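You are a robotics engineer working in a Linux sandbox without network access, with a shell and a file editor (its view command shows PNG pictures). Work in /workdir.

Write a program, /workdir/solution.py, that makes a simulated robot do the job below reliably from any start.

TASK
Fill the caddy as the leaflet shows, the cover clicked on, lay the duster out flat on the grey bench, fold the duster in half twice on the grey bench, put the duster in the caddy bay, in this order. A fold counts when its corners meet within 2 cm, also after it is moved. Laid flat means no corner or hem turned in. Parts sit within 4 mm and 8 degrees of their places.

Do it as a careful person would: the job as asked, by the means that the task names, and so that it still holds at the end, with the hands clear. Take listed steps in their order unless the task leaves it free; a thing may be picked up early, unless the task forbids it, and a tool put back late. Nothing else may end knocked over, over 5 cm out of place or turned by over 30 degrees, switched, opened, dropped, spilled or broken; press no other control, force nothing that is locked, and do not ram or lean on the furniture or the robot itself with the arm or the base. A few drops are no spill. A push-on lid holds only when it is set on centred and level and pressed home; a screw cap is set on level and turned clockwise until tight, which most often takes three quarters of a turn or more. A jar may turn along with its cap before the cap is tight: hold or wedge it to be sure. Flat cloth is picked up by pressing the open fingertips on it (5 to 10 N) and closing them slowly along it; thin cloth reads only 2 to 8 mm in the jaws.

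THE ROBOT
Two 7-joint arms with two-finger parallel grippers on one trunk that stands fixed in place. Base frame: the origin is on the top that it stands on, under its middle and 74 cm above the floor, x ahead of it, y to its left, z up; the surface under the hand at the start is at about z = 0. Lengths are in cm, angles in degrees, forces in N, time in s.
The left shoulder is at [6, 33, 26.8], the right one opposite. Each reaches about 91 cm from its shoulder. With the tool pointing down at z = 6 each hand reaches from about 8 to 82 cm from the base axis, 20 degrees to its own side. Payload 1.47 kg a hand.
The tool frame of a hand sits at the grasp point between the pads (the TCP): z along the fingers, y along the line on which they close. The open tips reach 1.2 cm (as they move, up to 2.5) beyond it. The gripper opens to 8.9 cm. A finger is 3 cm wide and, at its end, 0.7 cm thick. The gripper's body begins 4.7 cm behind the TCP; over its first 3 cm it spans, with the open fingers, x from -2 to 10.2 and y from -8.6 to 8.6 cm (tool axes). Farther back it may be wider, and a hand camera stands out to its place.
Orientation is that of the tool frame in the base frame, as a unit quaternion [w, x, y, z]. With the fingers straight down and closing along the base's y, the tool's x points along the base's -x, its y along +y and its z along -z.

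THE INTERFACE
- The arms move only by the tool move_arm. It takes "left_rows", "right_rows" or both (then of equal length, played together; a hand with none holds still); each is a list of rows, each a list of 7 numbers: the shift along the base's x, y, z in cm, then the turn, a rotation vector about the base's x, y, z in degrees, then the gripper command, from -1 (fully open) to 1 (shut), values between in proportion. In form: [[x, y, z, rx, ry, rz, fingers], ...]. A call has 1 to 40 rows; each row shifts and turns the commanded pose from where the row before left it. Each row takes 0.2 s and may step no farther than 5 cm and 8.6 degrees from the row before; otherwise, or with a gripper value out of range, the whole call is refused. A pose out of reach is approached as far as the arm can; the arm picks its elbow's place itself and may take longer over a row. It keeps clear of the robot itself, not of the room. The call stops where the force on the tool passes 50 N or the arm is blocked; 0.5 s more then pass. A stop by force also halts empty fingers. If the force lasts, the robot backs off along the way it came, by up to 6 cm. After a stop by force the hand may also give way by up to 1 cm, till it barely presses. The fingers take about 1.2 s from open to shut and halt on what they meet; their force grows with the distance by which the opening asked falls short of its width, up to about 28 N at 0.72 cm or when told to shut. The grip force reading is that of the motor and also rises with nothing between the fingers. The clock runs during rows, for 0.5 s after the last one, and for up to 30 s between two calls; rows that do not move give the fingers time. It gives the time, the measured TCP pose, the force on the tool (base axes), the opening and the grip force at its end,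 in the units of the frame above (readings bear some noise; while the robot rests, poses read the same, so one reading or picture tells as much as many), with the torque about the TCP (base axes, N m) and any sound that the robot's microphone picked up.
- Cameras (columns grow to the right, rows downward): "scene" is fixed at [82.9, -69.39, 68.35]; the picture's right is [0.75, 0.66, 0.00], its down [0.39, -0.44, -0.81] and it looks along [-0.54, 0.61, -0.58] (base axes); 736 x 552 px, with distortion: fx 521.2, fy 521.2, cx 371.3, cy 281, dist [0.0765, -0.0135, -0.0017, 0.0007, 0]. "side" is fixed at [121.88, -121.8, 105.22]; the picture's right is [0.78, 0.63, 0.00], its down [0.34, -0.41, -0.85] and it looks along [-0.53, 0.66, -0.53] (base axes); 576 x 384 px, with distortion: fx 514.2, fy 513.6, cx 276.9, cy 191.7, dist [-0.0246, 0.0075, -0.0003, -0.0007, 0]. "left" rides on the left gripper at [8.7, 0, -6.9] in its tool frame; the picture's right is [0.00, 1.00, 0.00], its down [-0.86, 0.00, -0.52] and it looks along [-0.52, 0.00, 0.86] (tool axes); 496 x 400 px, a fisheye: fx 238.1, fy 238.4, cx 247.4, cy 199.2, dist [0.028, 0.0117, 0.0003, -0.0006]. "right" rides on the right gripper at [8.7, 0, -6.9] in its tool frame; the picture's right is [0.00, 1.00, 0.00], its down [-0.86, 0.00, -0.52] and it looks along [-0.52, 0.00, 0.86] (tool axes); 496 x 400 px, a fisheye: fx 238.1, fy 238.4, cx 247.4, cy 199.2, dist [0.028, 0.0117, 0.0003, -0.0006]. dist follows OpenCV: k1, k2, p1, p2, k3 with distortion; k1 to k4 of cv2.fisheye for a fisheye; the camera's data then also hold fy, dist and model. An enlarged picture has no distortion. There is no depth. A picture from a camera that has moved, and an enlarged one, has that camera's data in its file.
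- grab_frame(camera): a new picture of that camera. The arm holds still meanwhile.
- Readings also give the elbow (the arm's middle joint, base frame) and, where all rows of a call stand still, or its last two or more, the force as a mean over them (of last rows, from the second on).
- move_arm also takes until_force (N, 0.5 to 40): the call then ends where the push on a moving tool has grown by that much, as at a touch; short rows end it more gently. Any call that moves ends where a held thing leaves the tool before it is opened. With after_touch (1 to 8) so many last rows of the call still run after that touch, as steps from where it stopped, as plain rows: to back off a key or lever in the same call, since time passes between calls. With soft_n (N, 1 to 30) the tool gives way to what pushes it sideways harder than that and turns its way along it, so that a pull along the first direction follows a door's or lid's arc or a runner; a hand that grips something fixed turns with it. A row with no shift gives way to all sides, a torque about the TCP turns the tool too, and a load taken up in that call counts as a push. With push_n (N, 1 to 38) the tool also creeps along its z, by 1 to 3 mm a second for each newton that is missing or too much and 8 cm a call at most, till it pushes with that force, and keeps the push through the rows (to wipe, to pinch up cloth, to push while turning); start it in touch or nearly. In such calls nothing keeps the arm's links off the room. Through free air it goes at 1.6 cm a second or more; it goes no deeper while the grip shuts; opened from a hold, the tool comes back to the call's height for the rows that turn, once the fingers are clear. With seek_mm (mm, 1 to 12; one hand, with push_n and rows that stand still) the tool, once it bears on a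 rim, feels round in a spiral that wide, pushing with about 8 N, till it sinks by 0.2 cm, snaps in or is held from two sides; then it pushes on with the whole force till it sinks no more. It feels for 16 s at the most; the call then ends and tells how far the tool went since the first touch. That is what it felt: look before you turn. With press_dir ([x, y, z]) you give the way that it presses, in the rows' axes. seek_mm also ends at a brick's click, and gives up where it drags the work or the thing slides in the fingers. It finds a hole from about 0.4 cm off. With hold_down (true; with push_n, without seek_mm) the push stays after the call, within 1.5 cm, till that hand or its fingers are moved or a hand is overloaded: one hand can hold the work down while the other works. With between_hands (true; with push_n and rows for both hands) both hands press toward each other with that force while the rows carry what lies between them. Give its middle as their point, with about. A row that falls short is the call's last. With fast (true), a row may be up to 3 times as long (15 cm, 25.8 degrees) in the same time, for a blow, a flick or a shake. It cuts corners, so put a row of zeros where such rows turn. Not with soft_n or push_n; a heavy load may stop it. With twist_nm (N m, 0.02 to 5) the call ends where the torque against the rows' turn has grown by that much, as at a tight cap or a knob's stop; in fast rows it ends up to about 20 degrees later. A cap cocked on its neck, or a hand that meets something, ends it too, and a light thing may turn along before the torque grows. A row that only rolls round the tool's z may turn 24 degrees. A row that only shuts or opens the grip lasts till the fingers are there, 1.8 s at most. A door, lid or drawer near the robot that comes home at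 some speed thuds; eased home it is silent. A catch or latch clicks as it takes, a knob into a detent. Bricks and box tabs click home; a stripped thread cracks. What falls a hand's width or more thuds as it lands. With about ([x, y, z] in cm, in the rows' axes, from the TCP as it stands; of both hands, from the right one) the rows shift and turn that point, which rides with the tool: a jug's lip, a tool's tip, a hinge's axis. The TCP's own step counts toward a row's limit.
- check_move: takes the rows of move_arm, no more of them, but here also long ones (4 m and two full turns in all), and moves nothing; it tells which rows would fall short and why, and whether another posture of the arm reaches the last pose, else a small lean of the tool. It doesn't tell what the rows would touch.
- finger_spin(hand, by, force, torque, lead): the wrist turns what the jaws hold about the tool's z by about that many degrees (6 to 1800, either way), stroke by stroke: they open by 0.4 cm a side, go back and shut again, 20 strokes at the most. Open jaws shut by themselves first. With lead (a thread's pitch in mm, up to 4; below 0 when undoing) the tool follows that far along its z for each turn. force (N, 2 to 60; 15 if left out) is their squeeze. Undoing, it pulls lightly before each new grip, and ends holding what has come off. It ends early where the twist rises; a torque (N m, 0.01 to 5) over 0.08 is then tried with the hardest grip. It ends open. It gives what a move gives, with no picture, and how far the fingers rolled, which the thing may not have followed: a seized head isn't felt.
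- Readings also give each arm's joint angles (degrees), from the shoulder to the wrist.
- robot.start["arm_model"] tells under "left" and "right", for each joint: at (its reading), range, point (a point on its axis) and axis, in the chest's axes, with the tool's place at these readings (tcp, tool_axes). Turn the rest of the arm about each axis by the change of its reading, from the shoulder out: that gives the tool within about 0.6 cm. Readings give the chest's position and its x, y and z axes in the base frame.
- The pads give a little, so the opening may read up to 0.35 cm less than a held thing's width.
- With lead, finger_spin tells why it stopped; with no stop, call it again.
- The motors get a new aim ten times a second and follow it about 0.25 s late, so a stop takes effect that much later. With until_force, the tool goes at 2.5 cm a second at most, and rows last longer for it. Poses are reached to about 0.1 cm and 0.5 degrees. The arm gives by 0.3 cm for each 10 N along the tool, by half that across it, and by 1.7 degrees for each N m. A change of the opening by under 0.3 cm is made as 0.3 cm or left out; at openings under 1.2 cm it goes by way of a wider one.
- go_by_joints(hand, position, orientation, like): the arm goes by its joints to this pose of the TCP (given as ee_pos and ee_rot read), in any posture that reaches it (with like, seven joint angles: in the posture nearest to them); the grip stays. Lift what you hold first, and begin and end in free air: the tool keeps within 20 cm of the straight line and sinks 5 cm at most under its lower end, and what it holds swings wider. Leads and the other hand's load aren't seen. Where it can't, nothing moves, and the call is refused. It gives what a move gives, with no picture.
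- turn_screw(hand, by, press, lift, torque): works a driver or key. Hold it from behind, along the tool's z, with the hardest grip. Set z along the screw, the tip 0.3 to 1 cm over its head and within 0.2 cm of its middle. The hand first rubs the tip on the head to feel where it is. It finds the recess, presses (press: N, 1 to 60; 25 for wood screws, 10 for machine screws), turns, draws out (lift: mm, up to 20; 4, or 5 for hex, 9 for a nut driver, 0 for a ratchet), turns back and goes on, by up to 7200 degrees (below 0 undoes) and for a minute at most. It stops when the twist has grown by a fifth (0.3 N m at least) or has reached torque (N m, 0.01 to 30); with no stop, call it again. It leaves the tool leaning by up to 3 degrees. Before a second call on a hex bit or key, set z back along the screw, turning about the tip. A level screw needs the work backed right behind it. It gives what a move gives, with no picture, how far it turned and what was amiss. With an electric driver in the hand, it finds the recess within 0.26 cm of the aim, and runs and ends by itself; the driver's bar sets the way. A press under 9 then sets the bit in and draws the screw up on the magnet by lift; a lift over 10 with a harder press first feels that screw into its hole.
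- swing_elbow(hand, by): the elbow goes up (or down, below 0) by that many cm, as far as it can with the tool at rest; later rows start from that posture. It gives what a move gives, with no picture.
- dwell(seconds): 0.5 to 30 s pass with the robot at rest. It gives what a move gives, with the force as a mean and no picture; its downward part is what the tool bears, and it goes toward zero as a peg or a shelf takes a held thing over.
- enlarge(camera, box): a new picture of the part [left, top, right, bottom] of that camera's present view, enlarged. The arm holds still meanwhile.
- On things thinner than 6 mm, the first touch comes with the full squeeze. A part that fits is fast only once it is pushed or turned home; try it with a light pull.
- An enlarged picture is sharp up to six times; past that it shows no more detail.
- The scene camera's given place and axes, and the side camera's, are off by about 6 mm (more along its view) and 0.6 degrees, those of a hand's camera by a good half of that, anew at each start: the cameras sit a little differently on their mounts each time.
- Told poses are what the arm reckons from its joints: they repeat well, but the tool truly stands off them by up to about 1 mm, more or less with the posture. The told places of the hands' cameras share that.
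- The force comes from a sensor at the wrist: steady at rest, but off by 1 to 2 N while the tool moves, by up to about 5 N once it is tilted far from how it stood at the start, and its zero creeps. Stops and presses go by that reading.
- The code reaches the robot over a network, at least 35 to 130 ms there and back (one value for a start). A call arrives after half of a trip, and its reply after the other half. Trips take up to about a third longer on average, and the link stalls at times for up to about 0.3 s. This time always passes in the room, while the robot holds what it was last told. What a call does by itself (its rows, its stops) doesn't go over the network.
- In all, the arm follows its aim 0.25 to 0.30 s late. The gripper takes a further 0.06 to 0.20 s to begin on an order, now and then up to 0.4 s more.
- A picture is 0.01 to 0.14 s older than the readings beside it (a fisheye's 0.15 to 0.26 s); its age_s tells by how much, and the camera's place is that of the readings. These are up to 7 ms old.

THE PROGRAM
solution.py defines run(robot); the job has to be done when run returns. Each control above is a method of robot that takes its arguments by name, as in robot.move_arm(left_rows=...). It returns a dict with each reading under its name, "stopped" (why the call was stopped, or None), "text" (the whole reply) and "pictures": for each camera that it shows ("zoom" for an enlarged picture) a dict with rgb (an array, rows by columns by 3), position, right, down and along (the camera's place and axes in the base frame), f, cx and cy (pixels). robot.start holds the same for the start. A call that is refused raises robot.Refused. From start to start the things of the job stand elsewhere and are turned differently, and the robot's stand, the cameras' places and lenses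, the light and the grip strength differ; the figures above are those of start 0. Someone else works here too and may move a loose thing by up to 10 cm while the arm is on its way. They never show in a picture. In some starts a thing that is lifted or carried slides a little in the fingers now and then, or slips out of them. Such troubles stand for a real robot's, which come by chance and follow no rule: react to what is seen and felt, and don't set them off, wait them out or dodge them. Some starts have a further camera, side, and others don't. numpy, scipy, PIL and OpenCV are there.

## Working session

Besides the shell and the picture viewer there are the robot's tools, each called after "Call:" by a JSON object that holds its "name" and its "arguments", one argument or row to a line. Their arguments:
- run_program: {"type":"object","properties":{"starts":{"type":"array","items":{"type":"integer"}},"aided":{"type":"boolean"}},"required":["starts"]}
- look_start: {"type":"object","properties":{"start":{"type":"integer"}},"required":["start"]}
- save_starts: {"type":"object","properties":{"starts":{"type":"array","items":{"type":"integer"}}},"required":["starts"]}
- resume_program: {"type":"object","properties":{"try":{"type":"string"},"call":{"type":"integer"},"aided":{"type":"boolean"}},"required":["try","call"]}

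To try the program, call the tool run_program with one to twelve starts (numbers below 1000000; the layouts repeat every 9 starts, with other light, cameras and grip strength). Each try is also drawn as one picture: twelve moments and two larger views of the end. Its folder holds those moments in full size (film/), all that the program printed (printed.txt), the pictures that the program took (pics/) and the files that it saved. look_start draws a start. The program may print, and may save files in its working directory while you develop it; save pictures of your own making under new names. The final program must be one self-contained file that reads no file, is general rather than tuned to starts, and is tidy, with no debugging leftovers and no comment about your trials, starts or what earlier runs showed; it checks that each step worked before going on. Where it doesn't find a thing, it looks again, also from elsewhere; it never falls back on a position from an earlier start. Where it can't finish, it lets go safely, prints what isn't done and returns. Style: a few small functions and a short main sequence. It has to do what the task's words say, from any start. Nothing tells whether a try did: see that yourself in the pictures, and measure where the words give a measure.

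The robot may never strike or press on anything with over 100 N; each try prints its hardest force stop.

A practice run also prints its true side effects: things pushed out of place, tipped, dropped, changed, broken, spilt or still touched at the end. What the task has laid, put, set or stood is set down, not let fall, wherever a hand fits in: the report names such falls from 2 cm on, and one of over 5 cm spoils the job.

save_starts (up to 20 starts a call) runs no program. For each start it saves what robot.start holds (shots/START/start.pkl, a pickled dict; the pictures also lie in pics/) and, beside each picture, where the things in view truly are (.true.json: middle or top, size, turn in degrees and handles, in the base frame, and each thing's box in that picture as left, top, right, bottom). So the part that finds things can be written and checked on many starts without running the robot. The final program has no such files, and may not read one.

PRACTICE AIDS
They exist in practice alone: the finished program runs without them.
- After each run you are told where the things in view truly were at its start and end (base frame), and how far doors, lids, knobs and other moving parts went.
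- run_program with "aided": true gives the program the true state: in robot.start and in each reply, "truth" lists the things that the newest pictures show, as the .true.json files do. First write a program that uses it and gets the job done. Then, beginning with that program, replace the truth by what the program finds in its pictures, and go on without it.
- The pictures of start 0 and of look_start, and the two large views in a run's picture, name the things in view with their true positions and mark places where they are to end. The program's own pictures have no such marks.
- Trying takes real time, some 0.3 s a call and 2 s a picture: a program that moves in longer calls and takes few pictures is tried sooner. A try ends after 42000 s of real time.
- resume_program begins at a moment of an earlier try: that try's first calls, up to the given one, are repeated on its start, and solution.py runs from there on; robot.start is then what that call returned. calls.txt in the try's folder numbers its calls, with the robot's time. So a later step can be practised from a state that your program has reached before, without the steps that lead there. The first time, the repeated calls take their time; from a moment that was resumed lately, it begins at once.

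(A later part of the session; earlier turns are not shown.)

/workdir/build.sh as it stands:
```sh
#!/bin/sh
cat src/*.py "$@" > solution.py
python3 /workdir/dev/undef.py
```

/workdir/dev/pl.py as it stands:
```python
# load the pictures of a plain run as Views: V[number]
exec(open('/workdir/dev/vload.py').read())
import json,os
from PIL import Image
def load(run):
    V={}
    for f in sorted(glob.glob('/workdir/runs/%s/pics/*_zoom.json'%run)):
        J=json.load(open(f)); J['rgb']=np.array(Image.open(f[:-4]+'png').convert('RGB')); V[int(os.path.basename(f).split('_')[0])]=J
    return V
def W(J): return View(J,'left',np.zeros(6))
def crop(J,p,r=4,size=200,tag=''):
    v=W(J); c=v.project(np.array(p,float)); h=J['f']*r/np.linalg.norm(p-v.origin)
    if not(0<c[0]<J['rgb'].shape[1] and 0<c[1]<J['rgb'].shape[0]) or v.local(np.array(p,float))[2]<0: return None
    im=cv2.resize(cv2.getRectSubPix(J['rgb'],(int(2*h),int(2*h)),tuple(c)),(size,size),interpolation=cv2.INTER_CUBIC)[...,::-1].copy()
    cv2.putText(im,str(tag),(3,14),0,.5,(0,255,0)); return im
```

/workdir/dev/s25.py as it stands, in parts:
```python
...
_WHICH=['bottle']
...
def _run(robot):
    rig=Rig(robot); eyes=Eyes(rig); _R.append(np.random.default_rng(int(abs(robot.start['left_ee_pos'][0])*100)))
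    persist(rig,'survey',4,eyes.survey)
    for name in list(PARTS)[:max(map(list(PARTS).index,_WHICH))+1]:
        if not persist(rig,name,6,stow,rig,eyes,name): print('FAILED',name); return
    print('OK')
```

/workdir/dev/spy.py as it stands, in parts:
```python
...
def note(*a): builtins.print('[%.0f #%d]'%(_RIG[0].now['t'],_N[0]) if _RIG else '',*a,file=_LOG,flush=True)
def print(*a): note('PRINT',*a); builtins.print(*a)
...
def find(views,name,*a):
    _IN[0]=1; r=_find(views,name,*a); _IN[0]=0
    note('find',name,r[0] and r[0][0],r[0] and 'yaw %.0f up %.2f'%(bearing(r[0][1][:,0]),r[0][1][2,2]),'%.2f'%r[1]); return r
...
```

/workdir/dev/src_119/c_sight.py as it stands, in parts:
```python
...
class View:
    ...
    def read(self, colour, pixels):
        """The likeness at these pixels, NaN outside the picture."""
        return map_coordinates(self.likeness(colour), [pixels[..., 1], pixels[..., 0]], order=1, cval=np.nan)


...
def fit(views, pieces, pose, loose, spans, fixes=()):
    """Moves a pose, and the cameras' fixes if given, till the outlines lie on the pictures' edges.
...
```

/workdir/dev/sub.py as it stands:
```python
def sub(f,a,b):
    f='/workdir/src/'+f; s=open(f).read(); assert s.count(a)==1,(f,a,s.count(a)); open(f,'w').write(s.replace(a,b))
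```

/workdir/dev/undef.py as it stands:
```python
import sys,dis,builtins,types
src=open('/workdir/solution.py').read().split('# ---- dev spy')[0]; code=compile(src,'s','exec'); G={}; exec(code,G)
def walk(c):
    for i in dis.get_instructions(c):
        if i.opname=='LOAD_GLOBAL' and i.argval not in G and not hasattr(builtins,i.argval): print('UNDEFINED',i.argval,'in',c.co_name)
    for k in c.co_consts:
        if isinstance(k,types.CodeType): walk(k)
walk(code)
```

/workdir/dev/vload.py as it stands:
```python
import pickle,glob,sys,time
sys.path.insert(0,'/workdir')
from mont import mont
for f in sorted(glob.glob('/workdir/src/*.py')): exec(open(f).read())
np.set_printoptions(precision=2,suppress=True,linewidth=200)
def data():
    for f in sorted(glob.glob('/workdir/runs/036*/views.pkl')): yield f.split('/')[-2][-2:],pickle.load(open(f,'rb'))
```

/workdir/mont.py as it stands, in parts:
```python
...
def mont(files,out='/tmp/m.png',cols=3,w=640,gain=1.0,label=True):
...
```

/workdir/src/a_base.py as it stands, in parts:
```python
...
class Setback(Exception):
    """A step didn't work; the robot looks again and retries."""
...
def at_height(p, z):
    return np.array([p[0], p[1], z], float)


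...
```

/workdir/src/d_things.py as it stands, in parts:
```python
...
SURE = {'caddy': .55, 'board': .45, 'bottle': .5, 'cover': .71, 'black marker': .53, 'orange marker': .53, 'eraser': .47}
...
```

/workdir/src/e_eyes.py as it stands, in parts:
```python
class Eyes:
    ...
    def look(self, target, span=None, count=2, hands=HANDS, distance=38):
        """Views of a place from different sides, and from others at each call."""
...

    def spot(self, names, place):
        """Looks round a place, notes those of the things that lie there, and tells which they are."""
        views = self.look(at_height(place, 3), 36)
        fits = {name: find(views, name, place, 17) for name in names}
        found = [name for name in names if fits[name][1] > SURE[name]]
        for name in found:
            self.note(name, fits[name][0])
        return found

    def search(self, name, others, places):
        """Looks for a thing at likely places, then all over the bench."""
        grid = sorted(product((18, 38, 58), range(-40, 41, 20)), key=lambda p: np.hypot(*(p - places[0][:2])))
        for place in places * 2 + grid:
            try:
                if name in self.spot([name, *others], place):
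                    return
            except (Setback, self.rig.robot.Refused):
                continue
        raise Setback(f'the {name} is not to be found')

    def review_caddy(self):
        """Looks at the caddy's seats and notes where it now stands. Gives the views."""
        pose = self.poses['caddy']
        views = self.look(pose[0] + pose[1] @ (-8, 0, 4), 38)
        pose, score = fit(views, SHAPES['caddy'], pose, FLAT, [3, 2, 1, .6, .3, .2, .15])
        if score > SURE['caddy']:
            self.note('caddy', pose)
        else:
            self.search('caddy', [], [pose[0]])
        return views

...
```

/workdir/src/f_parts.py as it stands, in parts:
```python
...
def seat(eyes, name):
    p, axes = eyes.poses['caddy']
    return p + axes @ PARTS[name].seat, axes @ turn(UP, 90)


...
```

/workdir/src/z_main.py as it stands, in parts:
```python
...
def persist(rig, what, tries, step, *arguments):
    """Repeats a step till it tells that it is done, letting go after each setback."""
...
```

Call:
{"name": "run_program", "arguments": {
  "starts": [18,19,20,21,22,23,24,25,26],
  "aided": true
}}

```text
start 18: the program ran to its end; ended at 210 s after 109 calls; force stops 0; side effects: none; picture: runs/120_start18/film.png
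truly, at the start (base frame, cm): pump bottle middle [33.5, -36.5, 6.6], turned 111.0 degrees; slim black marker middle [29.2, -25.3, 6.9], turned 111.0 degrees; slim orange marker middle [31.2, -30.4, 6.9], turned 111.0 degrees; red eraser middle [39.7, -24.6, 2.5], turned 111.0 degrees; pump cover middle [43.2, -33.9, 2.6], turned 111.0 degrees; duster middle [27.4, 2.8, 2.0], its own corners [[36.1, 7.5, 0.3], [35.7, -2.5, 0.4], [17.6, -3.1, 0.3], [26.1, 14.9, 0.6]], 29% lying open; grey bench top [12.6, -2.0, 0.0], turned -90.0 degrees; caddy bay top [37.6, 39.0, 0.6], turned 90.0 degrees; small parts board middle [36.4, -30.1, 1.9], turned 111.0 degrees; cleaning caddy middle [37.6, 35.0, 2.0], turned 90.0 degrees
truly, at the end (base frame, cm): pump bottle middle [30.7, 25.2, 6.3], turned 170.0 degrees; slim black marker middle [29.2, -25.3, 6.9], turned 111.0 degrees; slim orange marker middle [31.2, -30.4, 6.9], turned 111.0 degrees; red eraser middle [39.4, -19.7, 2.5], turned 99.0 degrees; pump cover middle [43.2, -33.9, 2.6], turned 111.0 degrees; duster middle [27.4, 2.8, 2.0], its own corners [[36.1, 7.5, 0.3], [35.7, -2.5, 0.4], [17.6, -3.1, 0.3], [26.1, 14.9, 0.6]], 29% lying open; grey bench top [12.6, -2.0, 0.0], turned -90.0 degrees; caddy bay top [37.6, 39.1, 0.6], turned 90.0 degrees; board eraser middle [68.0, 64.6, 25.9], turned 0.0 degrees; cleaning caddy middle [37.6, 35.1, 2.0], turned 90.0 degrees
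Setback (bottle): practice drop
OK

start 19: the program ran to its end; ended at 204 s after 104 calls; force stops 0; side effects: none; picture: runs/120_start19/film.png
truly, at the start (base frame, cm): pump bottle middle [30.6, -30.1, 6.6], turned 98.0 degrees; slim black marker middle [28.9, -18.2, 6.9], turned 98.0 degrees; slim orange marker middle [29.7, -23.7, 6.9], turned 98.0 degrees; red eraser middle [39.3, -19.8, 2.5], turned 98.0 degrees; pump cover middle [40.6, -29.8, 2.6], turned 98.0 degrees; duster middle [27.4, 2.8, 2.0], its own corners [[36.1, 7.5, 0.3], [35.7, -2.5, 0.4], [17.6, -3.1, 0.3], [26.1, 14.9, 0.6]], 29% lying open; grey bench top [12.6, -2.0, 0.0], turned -90.0 degrees; caddy bay top [37.6, 39.0, 0.6], turned 90.0 degrees; small parts board middle [34.8, -24.5, 1.9], turned 98.0 degrees; cleaning caddy middle [37.6, 35.0, 2.0], turned 90.0 degrees
truly, at the end (base frame, cm): pump bottle middle [30.8, 25.0, 6.3], turned -87.0 degrees; slim black marker middle [28.9, -18.2, 6.9], turned 98.0 degrees; slim orange marker middle [29.7, -23.7, 6.9], turned 98.0 degrees; red eraser middle [39.3, -19.8, 2.5], turned 98.0 degrees; pump cover middle [40.6, -29.8, 2.6], turned 98.0 degrees; duster middle [26.1, 17.0, 1.5], its own corners [[31.8, 27.8, 6.3], [41.2, 17.8, 0.9], [19.8, -0.9, 0.3], [15.6, 18.8, 0.4]], 50% lying open; grey bench top [12.6, -2.0, 0.0], turned -90.0 degrees; caddy bay top [37.6, 39.0, 0.6], turned 90.0 degrees; board eraser middle [68.0, 64.6, 25.9], turned 0.0 degrees; cleaning caddy middle [37.6, 35.0, 2.0], turned 90.0 degrees
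Setback (bottle): practice drop
OK

start 20: the program ran to its end; ended at 180 s after 89 calls; force stops 0; side effects: none; picture: runs/120_start20/film.png
truly, at the start (base frame, cm): pump bottle middle [6.8, -17.0, 6.6], turned 52.0 degrees; slim black marker middle [14.2, -7.5, 6.9], turned 52.0 degrees; slim orange marker middle [10.8, -11.9, 6.9], turned 52.0 degrees; red eraser middle [20.2, -16.1, 2.5], turned 52.0 degrees; pump cover middle [14.0, -23.9, 2.6], turned 52.0 degrees; duster middle [28.4, 10.9, 2.0], its own corners [[37.9, 8.1, 0.3], [30.5, 1.3, 0.4], [17.4, 13.6, 0.3], [36.1, 20.4, 0.6]], 29% lying open; grey bench top [14.6, 18.0, 0.0], turned -135.0 degrees; caddy bay top [61.2, 29.3, 0.6], turned 45.0 degrees; cleaning caddy middle [58.4, 26.5, 2.0], turned 45.0 degrees; small parts board middle [13.8, -16.1, 1.9], turned 52.0 degrees
truly, at the end (base frame, cm): pump bottle middle [46.3, 24.4, 6.3], turned -177.0 degrees; slim black marker middle [14.2, -7.5, 6.9], turned 52.0 degrees; slim orange marker middle [10.8, -11.9, 6.9], turned 52.0 degrees; red eraser middle [20.2, -16.1, 2.5], turned 52.0 degrees; pump cover middle [14.0, -23.9, 2.6], turned 52.0 degrees; duster middle [28.5, 10.9, 2.0], its own corners [[37.9, 8.1, 0.3], [30.5, 1.3, 0.4], [17.4, 13.6, 0.3], [36.1, 20.4, 0.6]], 29% lying open; grey bench top [14.6, 18.0, 0.0], turned -135.0 degrees; caddy bay top [61.1, 29.3, 0.6], turned 45.0 degrees; cleaning caddy middle [58.3, 26.5, 2.0], turned 45.0 degrees; board eraser middle [100.8, 25.9, 25.9], turned -45.0 degrees
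Setback (bottle): practice drop
OK

start 21: the program ran to its end; ended at 254 s after 113 calls; force stops 0; side effects: none; picture: runs/120_start21/film.png
truly, at the start (base frame, cm): pump bottle middle [8.9, -11.6, 6.6], turned 19.0 degrees; slim black marker middle [20.2, -7.6, 6.9], turned 19.0 degrees; slim orange marker middle [15.0, -9.4, 6.9], turned 19.0 degrees; red eraser middle [20.7, -18.1, 2.5], turned 19.0 degrees; pump cover middle [11.2, -21.4, 2.6], turned 19.0 degrees; duster middle [28.4, 10.9, 2.0], its own corners [[37.9, 8.1, 0.3], [30.5, 1.3, 0.4], [17.4, 13.6, 0.3], [36.1, 20.4, 0.6]], 29% lying open; grey bench top [14.6, 18.0, 0.0], turned -135.0 degrees; caddy bay top [61.2, 29.3, 0.6], turned 45.0 degrees; cleaning caddy middle [58.4, 26.5, 2.0], turned 45.0 degrees; small parts board middle [15.2, -14.7, 1.9], turned 19.0 degrees
truly, at the end (base frame, cm): pump bottle middle [46.4, 24.3, 6.3], turned 28.0 degrees; slim black marker middle [20.2, -7.6, 6.9], turned 19.0 degrees; slim orange marker middle [15.0, -9.5, 6.9], turned 19.0 degrees; red eraser middle [20.7, -18.1, 2.5], turned 19.0 degrees; pump cover middle [11.2, -21.4, 2.6], turned 19.0 degrees; duster middle [28.4, 10.9, 2.0], its own corners [[37.9, 8.1, 0.3], [30.5, 1.3, 0.4], [17.4, 13.6, 0.3], [36.1, 20.4, 0.6]], 29% lying open; grey bench top [14.6, 18.0, 0.0], turned -135.0 degrees; caddy bay top [61.2, 29.3, 0.6], turned 45.0 degrees; cleaning caddy middle [58.4, 26.5, 2.0], turned 45.0 degrees; board eraser middle [100.8, 25.9, 25.9], turned -45.0 degrees
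Setback (bottle): practice drop
OK

start 22: the program ran to its end; ended at 382 s after 171 calls; force stops 0; side effects: none; picture: runs/120_start22/film.png
truly, at the start (base frame, cm): pump bottle middle [30.5, -35.4, 6.6], turned 86.0 degrees; slim black marker middle [31.3, -23.5, 6.9], turned 86.0 degrees; slim orange marker middle [30.9, -28.9, 6.9], turned 86.0 degrees; red eraser middle [41.1, -27.1, 2.5], turned 86.0 degrees; pump cover middle [40.4, -37.1, 2.6], turned 86.0 degrees; duster middle [27.4, 2.8, 2.0], its own corners [[36.1, 7.5, 0.3], [35.7, -2.5, 0.4], [17.6, -3.1, 0.3], [26.1, 14.9, 0.6]], 29% lying open; grey bench top [12.6, -2.0, 0.0], turned -90.0 degrees; caddy bay top [37.6, 39.0, 0.6], turned 90.0 degrees; small parts board middle [35.8, -30.8, 1.9], turned 86.0 degrees; cleaning caddy middle [37.6, 35.0, 2.0], turned 90.0 degrees
truly, at the end (base frame, cm): pump bottle middle [30.7, 25.2, 6.3], turned 20.0 degrees; slim black marker middle [31.3, -23.5, 6.9], turned 86.0 degrees; slim orange marker middle [30.9, -28.9, 6.9], turned 86.0 degrees; red eraser middle [41.1, -27.1, 2.5], turned 86.0 degrees; pump cover middle [40.4, -37.1, 2.6], turned 86.0 degrees; duster middle [27.4, 2.8, 2.0], its own corners [[36.1, 7.5, 0.3], [35.7, -2.5, 0.4], [17.6, -3.1, 0.3], [26.1, 14.9, 0.6]], 29% lying open; grey bench top [12.6, -2.0, 0.0], turned -90.0 degrees; caddy bay top [37.5, 39.1, 0.6], turned 90.0 degrees; cleaning caddy middle [37.5, 35.1, 2.0], turned 90.0 degrees
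Setback (bottle): practice drop
OK

start 23: the program ran to its end; ended at 227 s after 104 calls; force stops 0; side effects: none; picture: runs/120_start23/film.png
truly, at the start (base frame, cm): pump bottle middle [32.1, -33.4, 6.6], turned 84.0 degrees; slim black marker middle [33.4, -21.5, 6.9], turned 84.0 degrees; slim orange marker middle [32.8, -26.9, 6.9], turned 84.0 degrees; red eraser middle [43.0, -25.5, 2.5], turned 84.0 degrees; pump cover middle [41.9, -35.4, 2.6], turned 84.0 degrees; duster middle [27.4, 2.8, 2.0], its own corners [[36.1, 7.5, 0.3], [35.7, -2.5, 0.4], [17.6, -3.1, 0.3], [26.1, 14.9, 0.6]], 29% lying open; grey bench top [12.6, -2.0, 0.0], turned -90.0 degrees; caddy bay top [37.6, 39.0, 0.6], turned 90.0 degrees; small parts board middle [37.6, -29.0, 1.9], turned 84.0 degrees; cleaning caddy middle [37.6, 35.0, 2.0], turned 90.0 degrees
truly, at the end (base frame, cm): pump bottle middle [30.7, 25.0, 6.3], turned 172.0 degrees; slim black marker middle [33.4, -21.5, 6.9], turned 84.0 degrees; slim orange marker middle [32.8, -26.9, 6.9], turned 84.0 degrees; red eraser middle [43.0, -25.5, 2.5], turned 84.0 degrees; pump cover middle [41.9, -35.4, 2.6], turned 84.0 degrees; duster middle [27.4, 2.8, 2.0], its own corners [[36.1, 7.5, 0.3], [35.7, -2.5, 0.4], [17.6, -3.1, 0.3], [26.1, 14.9, 0.6]], 29% lying open; grey bench top [12.6, -2.0, 0.0], turned -90.0 degrees; caddy bay top [37.6, 39.0, 0.6], turned 90.0 degrees; board eraser middle [68.0, 64.6, 25.9], turned 0.0 degrees; cleaning caddy middle [37.6, 35.0, 2.0], turned 90.0 degrees
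Setback (bottle): practice drop
OK

start 24: the program ran to its end; ended at 257 s after 131 calls; force stops 0; side effects: none; picture: runs/120_start24/film.png
truly, at the start (base frame, cm): pump bottle middle [31.4, -32.9, 6.6], turned 83.0 degrees; slim black marker middle [32.9, -21.0, 6.9], turned 83.0 degrees; slim orange marker middle [32.2, -26.5, 6.9], turned 83.0 degrees; red eraser middle [42.5, -25.3, 2.5], turned 83.0 degrees; pump cover middle [41.2, -35.2, 2.6], turned 83.0 degrees; duster middle [27.4, 2.8, 2.0], its own corners [[36.1, 7.5, 0.3], [35.7, -2.5, 0.4], [17.6, -3.1, 0.3], [26.1, 14.9, 0.6]], 29% lying open; grey bench top [12.6, -2.0, 0.0], turned -90.0 degrees; caddy bay top [37.6, 39.0, 0.6], turned 90.0 degrees; small parts board middle [37.0, -28.6, 1.9], turned 83.0 degrees; cleaning caddy middle [37.6, 35.0, 2.0], turned 90.0 degrees
truly, at the end (base frame, cm): pump bottle middle [30.7, 25.2, 6.3], turned 177.0 degrees; slim black marker middle [32.9, -21.0, 6.9], turned 82.0 degrees; slim orange marker middle [32.2, -26.4, 6.9], turned 91.0 degrees; red eraser middle [42.5, -25.3, 2.5], turned 83.0 degrees; pump cover middle [48.3, -43.5, 1.5], turned -167.0 degrees; duster middle [27.4, 2.8, 2.0], its own corners [[36.1, 7.5, 0.3], [35.7, -2.5, 0.4], [17.6, -3.1, 0.3], [26.1, 14.9, 0.6]], 29% lying open; grey bench top [12.6, -2.0, 0.0], turned -90.0 degrees; caddy bay top [37.6, 39.2, 0.6], turned 90.0 degrees; cleaning caddy middle [37.6, 35.2, 2.0], turned 90.0 degrees
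Setback (bottle): practice drop
Setback (bottle): it slipped out of the fingers
OK

start 25: the program ran to its end; ended at 358 s after 151 calls; force stops 0; side effects: none; picture: runs/120_start25/film.png
truly, at the start (base frame, cm): pump bottle middle [32.2, -34.4, 6.6], turned 109.0 degrees; slim black marker middle [28.4, -23.0, 6.9], turned 109.0 degrees; slim orange marker middle [30.2, -28.2, 6.9], turned 109.0 degrees; red eraser middle [38.8, -22.7, 2.5], turned 109.0 degrees; pump cover middle [42.0, -32.2, 2.6], turned 109.0 degrees; duster middle [27.4, 2.8, 2.0], its own corners [[36.1, 7.5, 0.3], [35.7, -2.5, 0.4], [17.6, -3.1, 0.3], [26.1, 14.9, 0.6]], 29% lying open; grey bench top [12.6, -2.0, 0.0], turned -90.0 degrees; caddy bay top [37.6, 39.0, 0.6], turned 90.0 degrees; small parts board middle [35.4, -28.1, 1.9], turned 109.0 degrees; cleaning caddy middle [37.6, 35.0, 2.0], turned 90.0 degrees
truly, at the end (base frame, cm): pump bottle middle [31.2, 25.2, 6.3], turned -174.0 degrees; slim black marker middle [28.4, -23.0, 6.9], turned 140.0 degrees; slim orange marker middle [30.2, -28.2, 6.9], turned 109.0 degrees; red eraser middle [41.5, -22.4, 2.5], turned 106.0 degrees; pump cover middle [42.0, -32.2, 2.6], turned 109.0 degrees; duster middle [27.4, 2.8, 2.0], its own corners [[36.1, 7.5, 0.3], [35.7, -2.5, 0.4], [17.6, -3.1, 0.3], [26.1, 14.9, 0.6]], 29% lying open; grey bench top [12.6, -2.0, 0.0], turned -90.0 degrees; caddy bay top [37.9, 39.3, 0.6], turned 91.0 degrees; board eraser middle [68.0, 64.6, 25.9], turned 0.0 degrees; cleaning caddy middle [37.9, 35.3, 2.0], turned 91.0 degrees
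Setback (bottle): practice drop
Setback (bottle): the fingers met something above the bottle
Setback (bottle): no safe way to take the bottle
OK

start 26: the program ran to its end; ended at 271 s after 134 calls; force stops 0; side effects: cc lid on the floor; picture: runs/120_start26/film.png
truly, at the start (base frame, cm): pump bottle middle [30.0, -21.3, 6.6], turned 84.0 degrees; slim black marker middle [31.3, -9.4, 6.9], turned 84.0 degrees; slim orange marker middle [30.7, -14.8, 6.9], turned 84.0 degrees; red eraser middle [40.9, -13.5, 2.5], turned 84.0 degrees; pump cover middle [39.8, -23.4, 2.6], turned 84.0 degrees; duster middle [27.4, 12.8, 2.0], its own corners [[36.1, 17.5, 0.3], [35.7, 7.5, 0.4], [17.7, 6.9, 0.3], [26.1, 24.9, 0.6]], 29% lying open; grey bench top [12.6, 8.0, 0.0], turned -90.0 degrees; caddy bay top [37.6, 49.0, 0.6], turned 90.0 degrees; small parts board middle [35.5, -16.9, 1.9], turned 84.0 degrees; cleaning caddy middle [37.6, 45.0, 2.0], turned 90.0 degrees
truly, at the end (base frame, cm): pump bottle middle [30.7, 35.0, 6.3], turned -116.0 degrees; slim black marker middle [31.3, -9.4, 6.9], turned 84.0 degrees; slim orange marker middle [30.7, -14.8, 6.9], turned 83.0 degrees; red eraser middle [40.9, -13.5, 2.5], turned 84.0 degrees; pump cover middle [61.9, -68.6, -72.3], turned 60.0 degrees; duster middle [27.4, 12.8, 2.0], its own corners [[36.1, 17.5, 0.3], [35.7, 7.5, 0.4], [17.7, 6.9, 0.3], [26.1, 24.9, 0.6]], 29% lying open; grey bench top [12.6, 8.0, 0.0], turned -90.0 degrees; caddy bay top [37.6, 48.9, 0.6], turned 90.0 degrees; cleaning caddy middle [37.6, 44.9, 2.0], turned 90.0 degrees
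Setback (bottle): practice drop
Setback (bottle): the bottle needs another grip
OK
```

```bash
cd /workdir && for s in 19 25; do echo "== $s"; sed -n '/DROPPED/,$p' runs/120_start$s/log.txt | grep -v "find \(black\|orange\|eraser\|cover\)" | cut -c1-150 | head -32; done; echo; grep -h "until_force': 4}" runs/{092,099,100,114,120}_*/log.txt | grep -o " w[0-9.]*" | tr -d ' w' | awk '{printf "%.2f\n",int($1*20+.5)/20}' | sort -n | uniq -c | awk '{printf "%s:%s ",$2,$1}'; python3 - <<'EOF'
exec(open('/workdir/dev/pl.py').read())
D=pickle.load(open('/workdir/runs/120_start19/views.pkl','rb'))
mont([v['pic']['rgb'][...,::-1].copy() for v in (D[-6],D[-4],D[-2],D[-1])],cols=4,w=320,gain=1.3)
EOF
```

```text
== 19
[123 #64] DROPPED bottle 0.9 [30.97 19.3  22.17]
[123 #64] PRINT Setback (bottle): practice drop
[141 #73] fit 2 ['caddy'] [-0.02 -0.04 -0.  ] 0.72
[141 #73] fit 2 ['bottle'] [ 0.1   0.23 -1.32] 0.16
[153 #80] find bottle [34.2  16.62  1.78] yaw -62 up 0.00 0.76
[153 #80] chose 6.82 ['left'] room [2.7]
[153 #80] chose 7.16 ['right'] room [4.95]
[162 #84] fit 1 ['bottle'] [-0.13  0.01 -0.  ] 0.85
[164 #86] fit 1 ['bottle'] [ 0.02 -0.05  0.  ] 0.80
[164 #87]   move_arm {'until_force': 5} r [36.73 10.25  3.14] F[-0.1 -0.3  1.1] w5.4 
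[182 #93]   move_arm {'until_force': 4} r [31.71 24.4   7.75] F[-0.3  1.2 -0.9] w3.88 stopped in row 21 (right hand): the held thing left the tool
[186 #94]   move_arm {'until_force': 4} r [31.71 24.45  7.39] F[-0.8  0.5  0.3] w3.88 stopped in row 4 (right hand): the force on the tool changed
[204 #104] fit 2 ['caddy'] [-0.01 -0.05 -0.  ] 0.69
[204 #104] fit 2 ['bottle'] [ 0.1  -0.03  0.  ] 0.65
[204 #104] PRINT OK
[204 #104] END real 230
== 25
[120 #65] DROPPED bottle 0.1 [ 34.8 -30.3  22.1]
[120 #65] PRINT Setback (bottle): practice drop
[141 #75] fit 2 ['caddy'] [-0.02 -0.1  -0.  ] 0.74
[141 #75] fit 2 ['bottle'] [ 0.44  0.39 -1.16] 0.15
[156 #84] find bottle [ 38.23 -26.8    2.79] yaw -76 up -0.00 0.69
[156 #84] chose 7.27 ['right'] room [0.8]
[156 #84] chose 7.07 ['right'] room [0.97]
[187 #91] fit 1 ['bottle'] [-0.22  0.3  -0.  ] 0.83
[189 #93] fit 1 ['bottle'] [-0.24  0.35 -0.  ] 0.77
[189 #94]   move_arm {'until_force': 5} r [ 35.8  -17.61   5.05] F[ 0.1 -0.7 -0.1] w4.75 stopped in row 15 (right hand): the force on the tool change
[193 #94] PRINT Setback (bottle): the fingers met something above the bottle
[208 #101] fit 2 ['caddy'] [0.18 0.06 0.  ] 0.81
[208 #101] fit 2 ['bottle'] [ 0.7   0.24 -0.63] 0.15
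[224 #110] REFUSED go_by_joints {'hand': 'left', 'position': [28.1, -22.0, 30.9], 'orientation': [0.1, -0.3, 1.0, 0.0], 'like': [72.1, 26.1, 0.0, 68.9
[227 #112] find bottle [ 38.15 -26.5    2.88] yaw -98 up -0.00 0.74
[227 #112] PRINT Setback (bottle): no safe way to take the bottle
[262 #117] fit 2 ['caddy'] [-0.05 -0.02  0.  ] 0.81
[262 #117] fit 2 ['bottle'] [ 0.85  0.26 -0.59] 0.16
[274 #124] find bottle [ 38.03 -26.31   3.07] yaw 117 up 0.00 0.76
[274 #124] chose 7.37 ['right'] room [0.]
[274 #124] chose 7.61 ['right'] room [0.]
[295 #127] fit 1 ['bottle'] [-0.22  0.37 -0.  ] 0.81
[296 #129] fit 1 ['bottle'] [ 0.01  0.61 -0.  ] 0.79
[296 #130]   move_arm {'until_force': 5} r [ 35.64 -17.61   4.87] F[-0.1 -1.  -0.4] w4.8 stopped in row 16 (right hand): the force on the tool change
[309 #136]   move_arm {'until_force': 4} r [31.55 23.56 13.19] F[-0.4  0.3 -0.5] w3.67 stopped in row 29 (right hand): the force on the tool change
[315 #137]   move_arm {'until_force': 6} r [31.66 23.45 13.13] F[ 0.   0.  -1.4] w3.67 stopped in row 3 (right hand): the force on the tool changed
[316 #138]   move_arm {'push_n': 10, 'seek_mm': 5, 'press_dir': [0, 0, -1]} r [32.21 23.36  9.76] F[0.1 4.  6.7] w3.67  the right tool went since the 
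[358 #151] fit 2 ['caddy'] [ 0.13  0.3  -0.  ] 0.71
[358 #151] fit 2 ['bottle'] [ 0.13 -0.01 -0.05] 0.66
[358 #151] PRINT OK
[358 #151] END real 352

0.00:4 0.40:1 0.60:1 0.90:1 1.35:96 1.55:1 2.80:6 2.85:22 2.90:20 3.60:59 3.65:35 3.70:16 3.90:2 7.00:4 
```

View /tmp/m.png

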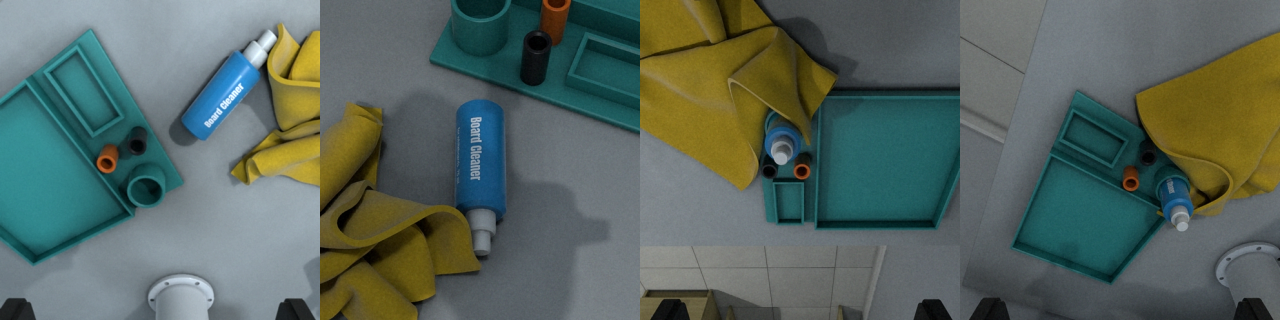

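```bash
cd /workdir; sed -n '31,80p' dev/cspy.py; tail -2 runs/120_start19/calls.txt runs/120_start24/calls.txt 2>/dev/null || (tail -n2 runs/120_start19/calls.txt; tail -n2 runs/120_start24/calls.txt)
```

```text
for _n in ('fold_once','fold_again','carry'): _wrap(globals(),_n,lambda r,*a:_ev('lay',r=r,stroke=[e for e in _EV if e['kind']=='pinch'][-1]['stroke']))
def resume_from(path):
    def fill(rig,eyes):
        D=pickle.load(open(path,'rb'))
        for v in D: eyes.fix[v['hand']][:]=v['fix']
        for n,p in D[-1]['poses'].items(): eyes.note(n,p)
        return True
    globals()['fill_caddy']=fill
_SN=[]; _SC={}; _EYES=[]
_wrap(Eyes,'__init__',lambda r,s,*a:_EYES.append(s))
def _jpg(rgb,w=400): return cv2.imencode('.jpg',cv2.resize(rgb[...,::-1],(w,w*rgb.shape[0]//rgb.shape[1]),interpolation=cv2.INTER_AREA))[1]
def snap(rig,tag,hands,scene=True,span=16):
    T=[rig.pose(h)[0]+2.4*rig.pose(h)[1][:,2] for h in hands]
    for h,t in zip(hands,T):
        _SN.append((tag,_N[0],h,_jpg(_EYES[0].shoot(h,t-UP,span).picture['rgb']))); _VIEWS.pop()
    if scene:
        P=rig.robot.start['pictures'].get('scene') or rig.robot.grab_frame(camera='scene')['pictures']['scene']
        d=np.mean(T,0)-P['position']; z=d@P['along']; c=np.array([P['cx']+P['f']*(d@P['right'])/z,P['cy']+P['f']*(d@P['down'])/z]); r=P['f']*(6+16*len(hands))/2/z
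        c=np.clip(c,r,np.array(P['rgb'].shape[1::-1])-1-r)
        _SN.append((tag,_N[0],'scene',_jpg(rig.robot.enlarge(camera='scene',box=np.r_[c-r,c+r].astype(int).tolist())['pictures']['zoom']['rgb'],500)))
    t=_truth(); note('SNAP',tag,*[x.round(1) for x in T],t and str(np.round(t['own_corners'],1).tolist()).replace(' ',''))
    pickle.dump(_SN,open('snaps.pkl','wb'))
_wrap(globals(),'nudge',lambda r,*a:(note('DID nudge'),_ev('lay',r=np.eye(3),stroke={'left':0})))
_wrap(globals(),'pat',lambda r,*a:note('DID pat'))
def _led(r,eyes,c,level):
    t=_truth(); s=''
    if t:
        T=np.array(t['own_corners']); T=T[np.linalg.norm(T[:,:2]-c[0,:2],axis=1)<6]; T=T[np.argsort(T[:,2])]; s=(T-T[-1:])@unit(c[0]-c[1])
    note('LEDGE %.2f'%r,'true',s); _VIEWS[-1].update(ledge=(r,c,level))
_wrap(globals(),'ledge',_led)
_wrap(globals(),'fold_again',lambda r,rig,eyes,c:(note('ORDER',eyes.order),_EV[-1].update(order=eyes.order)))
103 204.0 s go_by_joints
104 204.0 s enlarge
129 256.7 s go_by_joints
130 256.8 s enlarge
```

```bash
cd /workdir && cat > dev/s26.py <<'EOF'

# ---- resume with the bottle already seated
_stow=stow
def stow(rig,eyes,name):
    if name!='bottle': return _stow(rig,eyes,name)
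    eyes.note(name,seat(eyes,name)); return True
EOF
./build.sh dev/spy.py dev/cspy.py dev/s26.py
```

```text
(no output)
```

Call:
{"name": "resume_program", "arguments": {
  "try": "120_start19",
  "call": 104,
  "aided": true
}}

```text
start 19: the program ran to its end; ended at 1068 s after 429 calls; force stops 0; side effects: none; picture: runs/121_start19/film.png
truly, at the start (base frame, cm): pump bottle middle [30.6, -30.1, 6.6], turned 98.0 degrees; slim black marker middle [28.9, -18.2, 6.9], turned 98.0 degrees; slim orange marker middle [29.7, -23.7, 6.9], turned 98.0 degrees; red eraser middle [39.3, -19.8, 2.5], turned 98.0 degrees; pump cover middle [40.6, -29.8, 2.6], turned 98.0 degrees; duster middle [27.4, 2.8, 2.0], its own corners [[36.1, 7.5, 0.3], [35.7, -2.5, 0.4], [17.6, -3.1, 0.3], [26.1, 14.9, 0.6]], 29% lying open; grey bench top [12.6, -2.0, 0.0], turned -90.0 degrees; caddy bay top [37.6, 39.0, 0.6], turned 90.0 degrees; small parts board middle [34.8, -24.5, 1.9], turned 98.0 degrees; cleaning caddy middle [37.6, 35.0, 2.0], turned 90.0 degrees
truly, at the end (base frame, cm): pump bottle middle [30.8, 27.3, 6.3], turned -87.0 degrees; slim black marker middle [36.5, 25.1, 6.2], turned 100.0 degrees; slim orange marker middle [36.4, 29.4, 6.2], turned 96.0 degrees; red eraser middle [43.3, 27.5, 2.2], turned 0.0 degrees; pump cover middle [30.8, 27.3, 10.8], turned 98.0 degrees; duster middle [39.9, 40.6, 1.8], its own corners [[45.6, 33.6, 2.8], [46.8, 34.6, 0.9], [46.9, 33.7, 1.3], [46.9, 34.7, 1.9]], 25% lying open; grey bench top [12.6, -2.0, 0.0], turned -90.0 degrees; caddy bay top [37.5, 41.4, 0.6], turned 90.0 degrees; cleaning caddy middle [37.6, 37.4, 2.0], turned 90.0 degrees; board eraser middle [68.0, 64.6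, 25.9], turned 0.0 degrees
```

Call:
{"name": "resume_program", "arguments": {
  "try": "120_start24",
  "call": 130,
  "aided": true
}}

```text
start 24: the program ran to its end; ended at 1889 s after 764 calls; force stops 0; side effects: none; picture: runs/122_start24/film.png
truly, at the start (base frame, cm): pump bottle middle [31.4, -32.9, 6.6], turned 83.0 degrees; slim black marker middle [32.9, -21.0, 6.9], turned 83.0 degrees; slim orange marker middle [32.2, -26.5, 6.9], turned 83.0 degrees; red eraser middle [42.5, -25.3, 2.5], turned 83.0 degrees; pump cover middle [41.2, -35.2, 2.6], turned 83.0 degrees; duster middle [27.4, 2.8, 2.0], its own corners [[36.1, 7.5, 0.3], [35.7, -2.5, 0.4], [17.6, -3.1, 0.3], [26.1, 14.9, 0.6]], 29% lying open; grey bench top [12.6, -2.0, 0.0], turned -90.0 degrees; caddy bay top [37.6, 39.0, 0.6], turned 90.0 degrees; small parts board middle [37.0, -28.6, 1.9], turned 83.0 degrees; cleaning caddy middle [37.6, 35.0, 2.0], turned 90.0 degrees
truly, at the end (base frame, cm): pump bottle middle [31.5, 24.6, 6.3], turned 175.0 degrees; slim black marker middle [37.1, 22.2, 6.2], turned 90.0 degrees; slim orange marker middle [37.1, 26.5, 6.2], turned 94.0 degrees; red eraser middle [43.8, 24.4, 2.2], turned -1.0 degrees; pump cover middle [31.5, 24.6, 10.8], turned 102.0 degrees; duster middle [40.8, 38.0, 1.8], its own corners [[47.7, 31.4, 1.9], [46.3, 30.9, 3.3], [47.4, 31.6, 0.9], [47.5, 30.9, 1.4]], 26% lying open; grey bench top [12.6, -2.0, 0.0], turned -90.0 degrees; caddy bay top [38.5, 38.5, 0.6], turned 89.0 degrees; cleaning caddy middle [38.5, 34.5, 2.0], turned 89.0 degrees; board eraser middle [68.0, 64.6, 25.9], turned 0.0 degrees
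Setback (placing the cover): the cover is not to be found
Setback (placing the cover): the cover is not to be found
Setback (placing the eraser): the eraser has moved
```

```bash
cd /workdir; grep "find cover" runs/122_start24/log.txt | awk '{print}' | grep -n "\[ 4[6-9]\|\[ 50" | cut -c1-100; grep -c "find cover" runs/122_start24/log.txt; sed -n '/not to be found/,$p' runs/122_start24/log.txt | grep -v "find " | head -24 | cut -c1-170; python3 - <<'EOF'
exec(open('/workdir/dev/pl.py').read())
D=pickle.load(open('/workdir/runs/122_start24/views.pkl','rb'))
ims=[crop(v['pic'],(48.3,-43.5,1.5),4,128,v['n']) for v in D[12:] if v['pic'].get('model')!='fisheye']
mont([i for i in ims if i is not None][:30],cols=10,w=128,gain=1.2)
EOF
```

```text
1:[343 #48] find cover [ 50.5  -42.8    2.42] yaw -83 up 0.18 0.00
3:[377 #63] find cover [ 49.25 -46.75   1.17] yaw -75 up -0.00 0.51
6:[422 #84] find cover [ 48.78 -45.61   2.5 ] yaw 90 up 0.00 0.54
10:[479 #110] find cover [ 47.98 -41.93   1.31] yaw -13 up 0.03 0.64
21:[650 #189] find cover [ 48.49 -43.19  -0.63] yaw 63 up 1.00 0.45
24:[687 #205] find cover [ 50.64 -42.68   2.75] yaw -82 up 0.15 0.00
37:[872 #295] find cover [ 47.92 -41.89   1.26] yaw -167 up 0.00 0.70
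38:[882 #301] find cover [ 48.9  -45.4    2.17] yaw -96 up -0.00 0.60
41:[929 #325] find cover [ 46.81 -43.48   3.69] yaw 106 up -0.00 0.52
44:[972 #345] find cover [ 48.22 -42.27   1.48] yaw -175 up 0.31 0.00
47:[1016 #363] find cover [ 47.99 -41.89   1.18] yaw -69 up 0.00 0.00
50:[1058 #380] find cover [ 47.99 -41.85   1.34] yaw -168 up 0.00 0.74
50
[622 #175] PRINT Setback (placing the cover): the cover is not to be found
[629 #179] fit 2 ['caddy'] [ 0.08  0.05 -0.  ] 0.66
[629 #179] fit 2 ['cover'] [-0.61 -0.39 -0.43] 0.28
[790 #251] REFUSED go_by_joints {'hand': 'left', 'position': [50.0, 48.0, 45.0], 'orientation': [0.0, -0.7, 0.7, 0.0], 'like': [-18.8, 2.7, 0.0, 76.7, 0.0, 100.5, -108.8]
[790 #252] REFUSED go_by_joints {'hand': 'left', 'position': [50.0, 48.0, 45.0], 'orientation': [0.0, -0.7, 0.7, 0.0], 'like': [-18.8, 2.7, 0.0, 76.7, 0.0, 100.5, -108.8]
[790 #253] REFUSED go_by_joints {'hand': 'left', 'position': [50.0, 48.0, 45.0], 'orientation': [0.0, -0.7, 0.7, 0.0], 'like': [-18.8, 2.7, 0.0, 76.7, 0.0, 100.5, -108.8]
[790 #254] REFUSED go_by_joints {'hand': 'left', 'position': [50.0, 48.0, 45.0], 'orientation': [0.0, -0.7, 0.7, 0.0], 'like': [-18.8, 2.7, 0.0, 76.7, 0.0, 100.5, -108.8]
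[790 #255] REFUSED go_by_joints {'hand': 'left', 'position': [50.0, 48.0, 45.0], 'orientation': [0.0, -0.7, 0.7, 0.0], 'like': [-18.8, 2.7, 0.0, 76.7, 0.0, 100.5, -108.8]
[790 #256] REFUSED go_by_joints {'hand': 'left', 'position': [50.0, 48.0, 45.0], 'orientation': [0.0, -0.7, 0.7, 0.0], 'like': [-18.8, 2.7, 0.0, 76.7, 0.0, 100.5, -108.8]
[895 #307] PRINT Setback (placing the cover): the cover is not to be found
[904 #312] fit 2 ['caddy'] [-0.07 -0.05 -0.  ] 0.66
[904 #312] fit 2 ['cover'] [-0.55 -0.45 -0.47] 0.29
[1058 #380] chose 6.50 ['right'] room [4.5]
[1058 #380] chose 6.60 ['right'] room [5.48]
[1066 #383] fit 1 [] [0.03 0.   0.  ] 0.83
[1068 #385] fit 1 [] [-0.09 -0.01  0.  ] 0.80
[1068 #386]   move_arm {'until_force': 5} r [ 48.61 -44.68   3.01] F[1.1 0.2 1.1] w4.6 
[1082 #392]   move_arm {'until_force': 4} r [31.42 23.84 12.13] F[1.2 0.1 2. ] w2.83 stopped in row 18 (right hand): the force on the tool change
[1104 #402] fit 2 ['caddy'] [ 0.1   0.03 -0.  ] 0.74
[1104 #402] fit 2 ['cover'] [ 0.12 -0.15  0.01] 0.89
[1104 #402] chose 0.18 ['right'] room [4.2]
[1118 #408] fit 1 ['caddy'] [-0.13  0.13  0.  ] 0.74
[1120 #411]   move_arm {'push_n': 10, 'press_dir': [0, 0, -1]} r [30.74 25.41 14.98] F[ 0.5 -1.2  9.8] w0.0 
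[1122 #412]   move_arm {'push_n': 18, 'press_dir': [0, 0, -1]} r [30.74 25.44 14.87] F[-0.7 -3.7 17.8] w0.0  heard: snap
```

View /tmp/m.png

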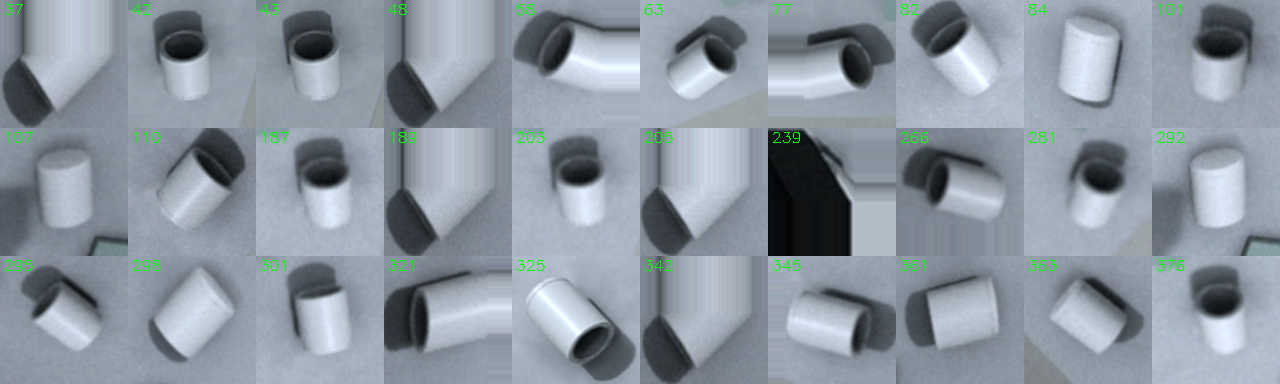

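```bash
cd /workdir && grep -m1 "#251" runs/122_start24/log.txt | cut -c150-400; grep -h REFUSED runs/{099,100,114,118,120,121,122}_*/log.txt | sed 's/.*hand.: .\(.*\)., .position.: \(\[[^]]*\]\).*} /\1 /' | cut -c1-110 | sort | uniq -c | sort -rn | head; python3 - <<'EOF'
import pickle,numpy as np
for v in pickle.load(open('/workdir/runs/122_start24/views.pkl','rb')):
    if 240<v['n']<268: print(v['n'],v['hand'],np.round(v['pic']['position'],0),np.round(v['pic']['along'],2))
exec(open('dev/sub.py').read())
s=open('src/e_eyes.py').read()
a=s.index("    def spot("); b=s.index("    def review_caddy(")
s=s[:a]+'''    def spot(self, names, place):
        """Looks round a place and notes those of the things that lie there. Gives the first one's fit."""
        views = self.look(at_height(place, 3), 36)
        fits = [find(views, name, place, 17) for name in names]
        for name, (pose, score) in zip(names, fits):
            if score > SURE[name]:
                self.note(name, pose)
        return fits[0]

    def search(self, name, others, places):
        """Looks for a thing at likely places, then all over the bench, and a second time at what may be it."""
        grid = sorted(product((18, 38, 58), range(-40, 41, 20)), key=lambda p: np.hypot(*(p - places[0][:2])))
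        for place in places * 2 + grid:
            try:
                pose, score = self.spot([name, *others], place)
                if .7 * SURE[name] < score <= SURE[name]:
                    pose, score = self.spot([name], pose[0])
                if score > SURE[name]:
                    return
            except (Setback, self.rig.robot.Refused):
                continue
        raise Setback(f'the {name} is not to be found')

'''+s[b:]
open('src/e_eyes.py','w').write(s)
s=open('dev/s25.py').read()
s=s.replace("    persist(rig,'survey',4,eyes.survey)\n","    persist(rig,'survey',4,eyes.survey); _WHICH[:]=[['cover'],['black marker','eraser'],['orange marker','eraser']][_R[0].integers(3)]\n")
open('dev/s25.py','w').write(s)
EOF
./build.sh dev/spy.py dev/s25.py
```

```text
, 0.0, 100.5, -108.8]} it found no way there; nothing moved
     40 left it found no way there; nothing moved
     10 right it found no way there; nothing moved
241 left [ 47. -16.  36.] [-0.33  0.57 -0.75]
247 right [22. 34. 40.] [ 0.01 -0.02 -1.  ]
250 right [27. 24. 36.] [-0.33  0.57 -0.75]
261 left [ 42. -11.  36.] [ 0.57 -0.33 -0.76]
266 right [ 63. -17.  40.] [-0.32 -0.18 -0.93]
```

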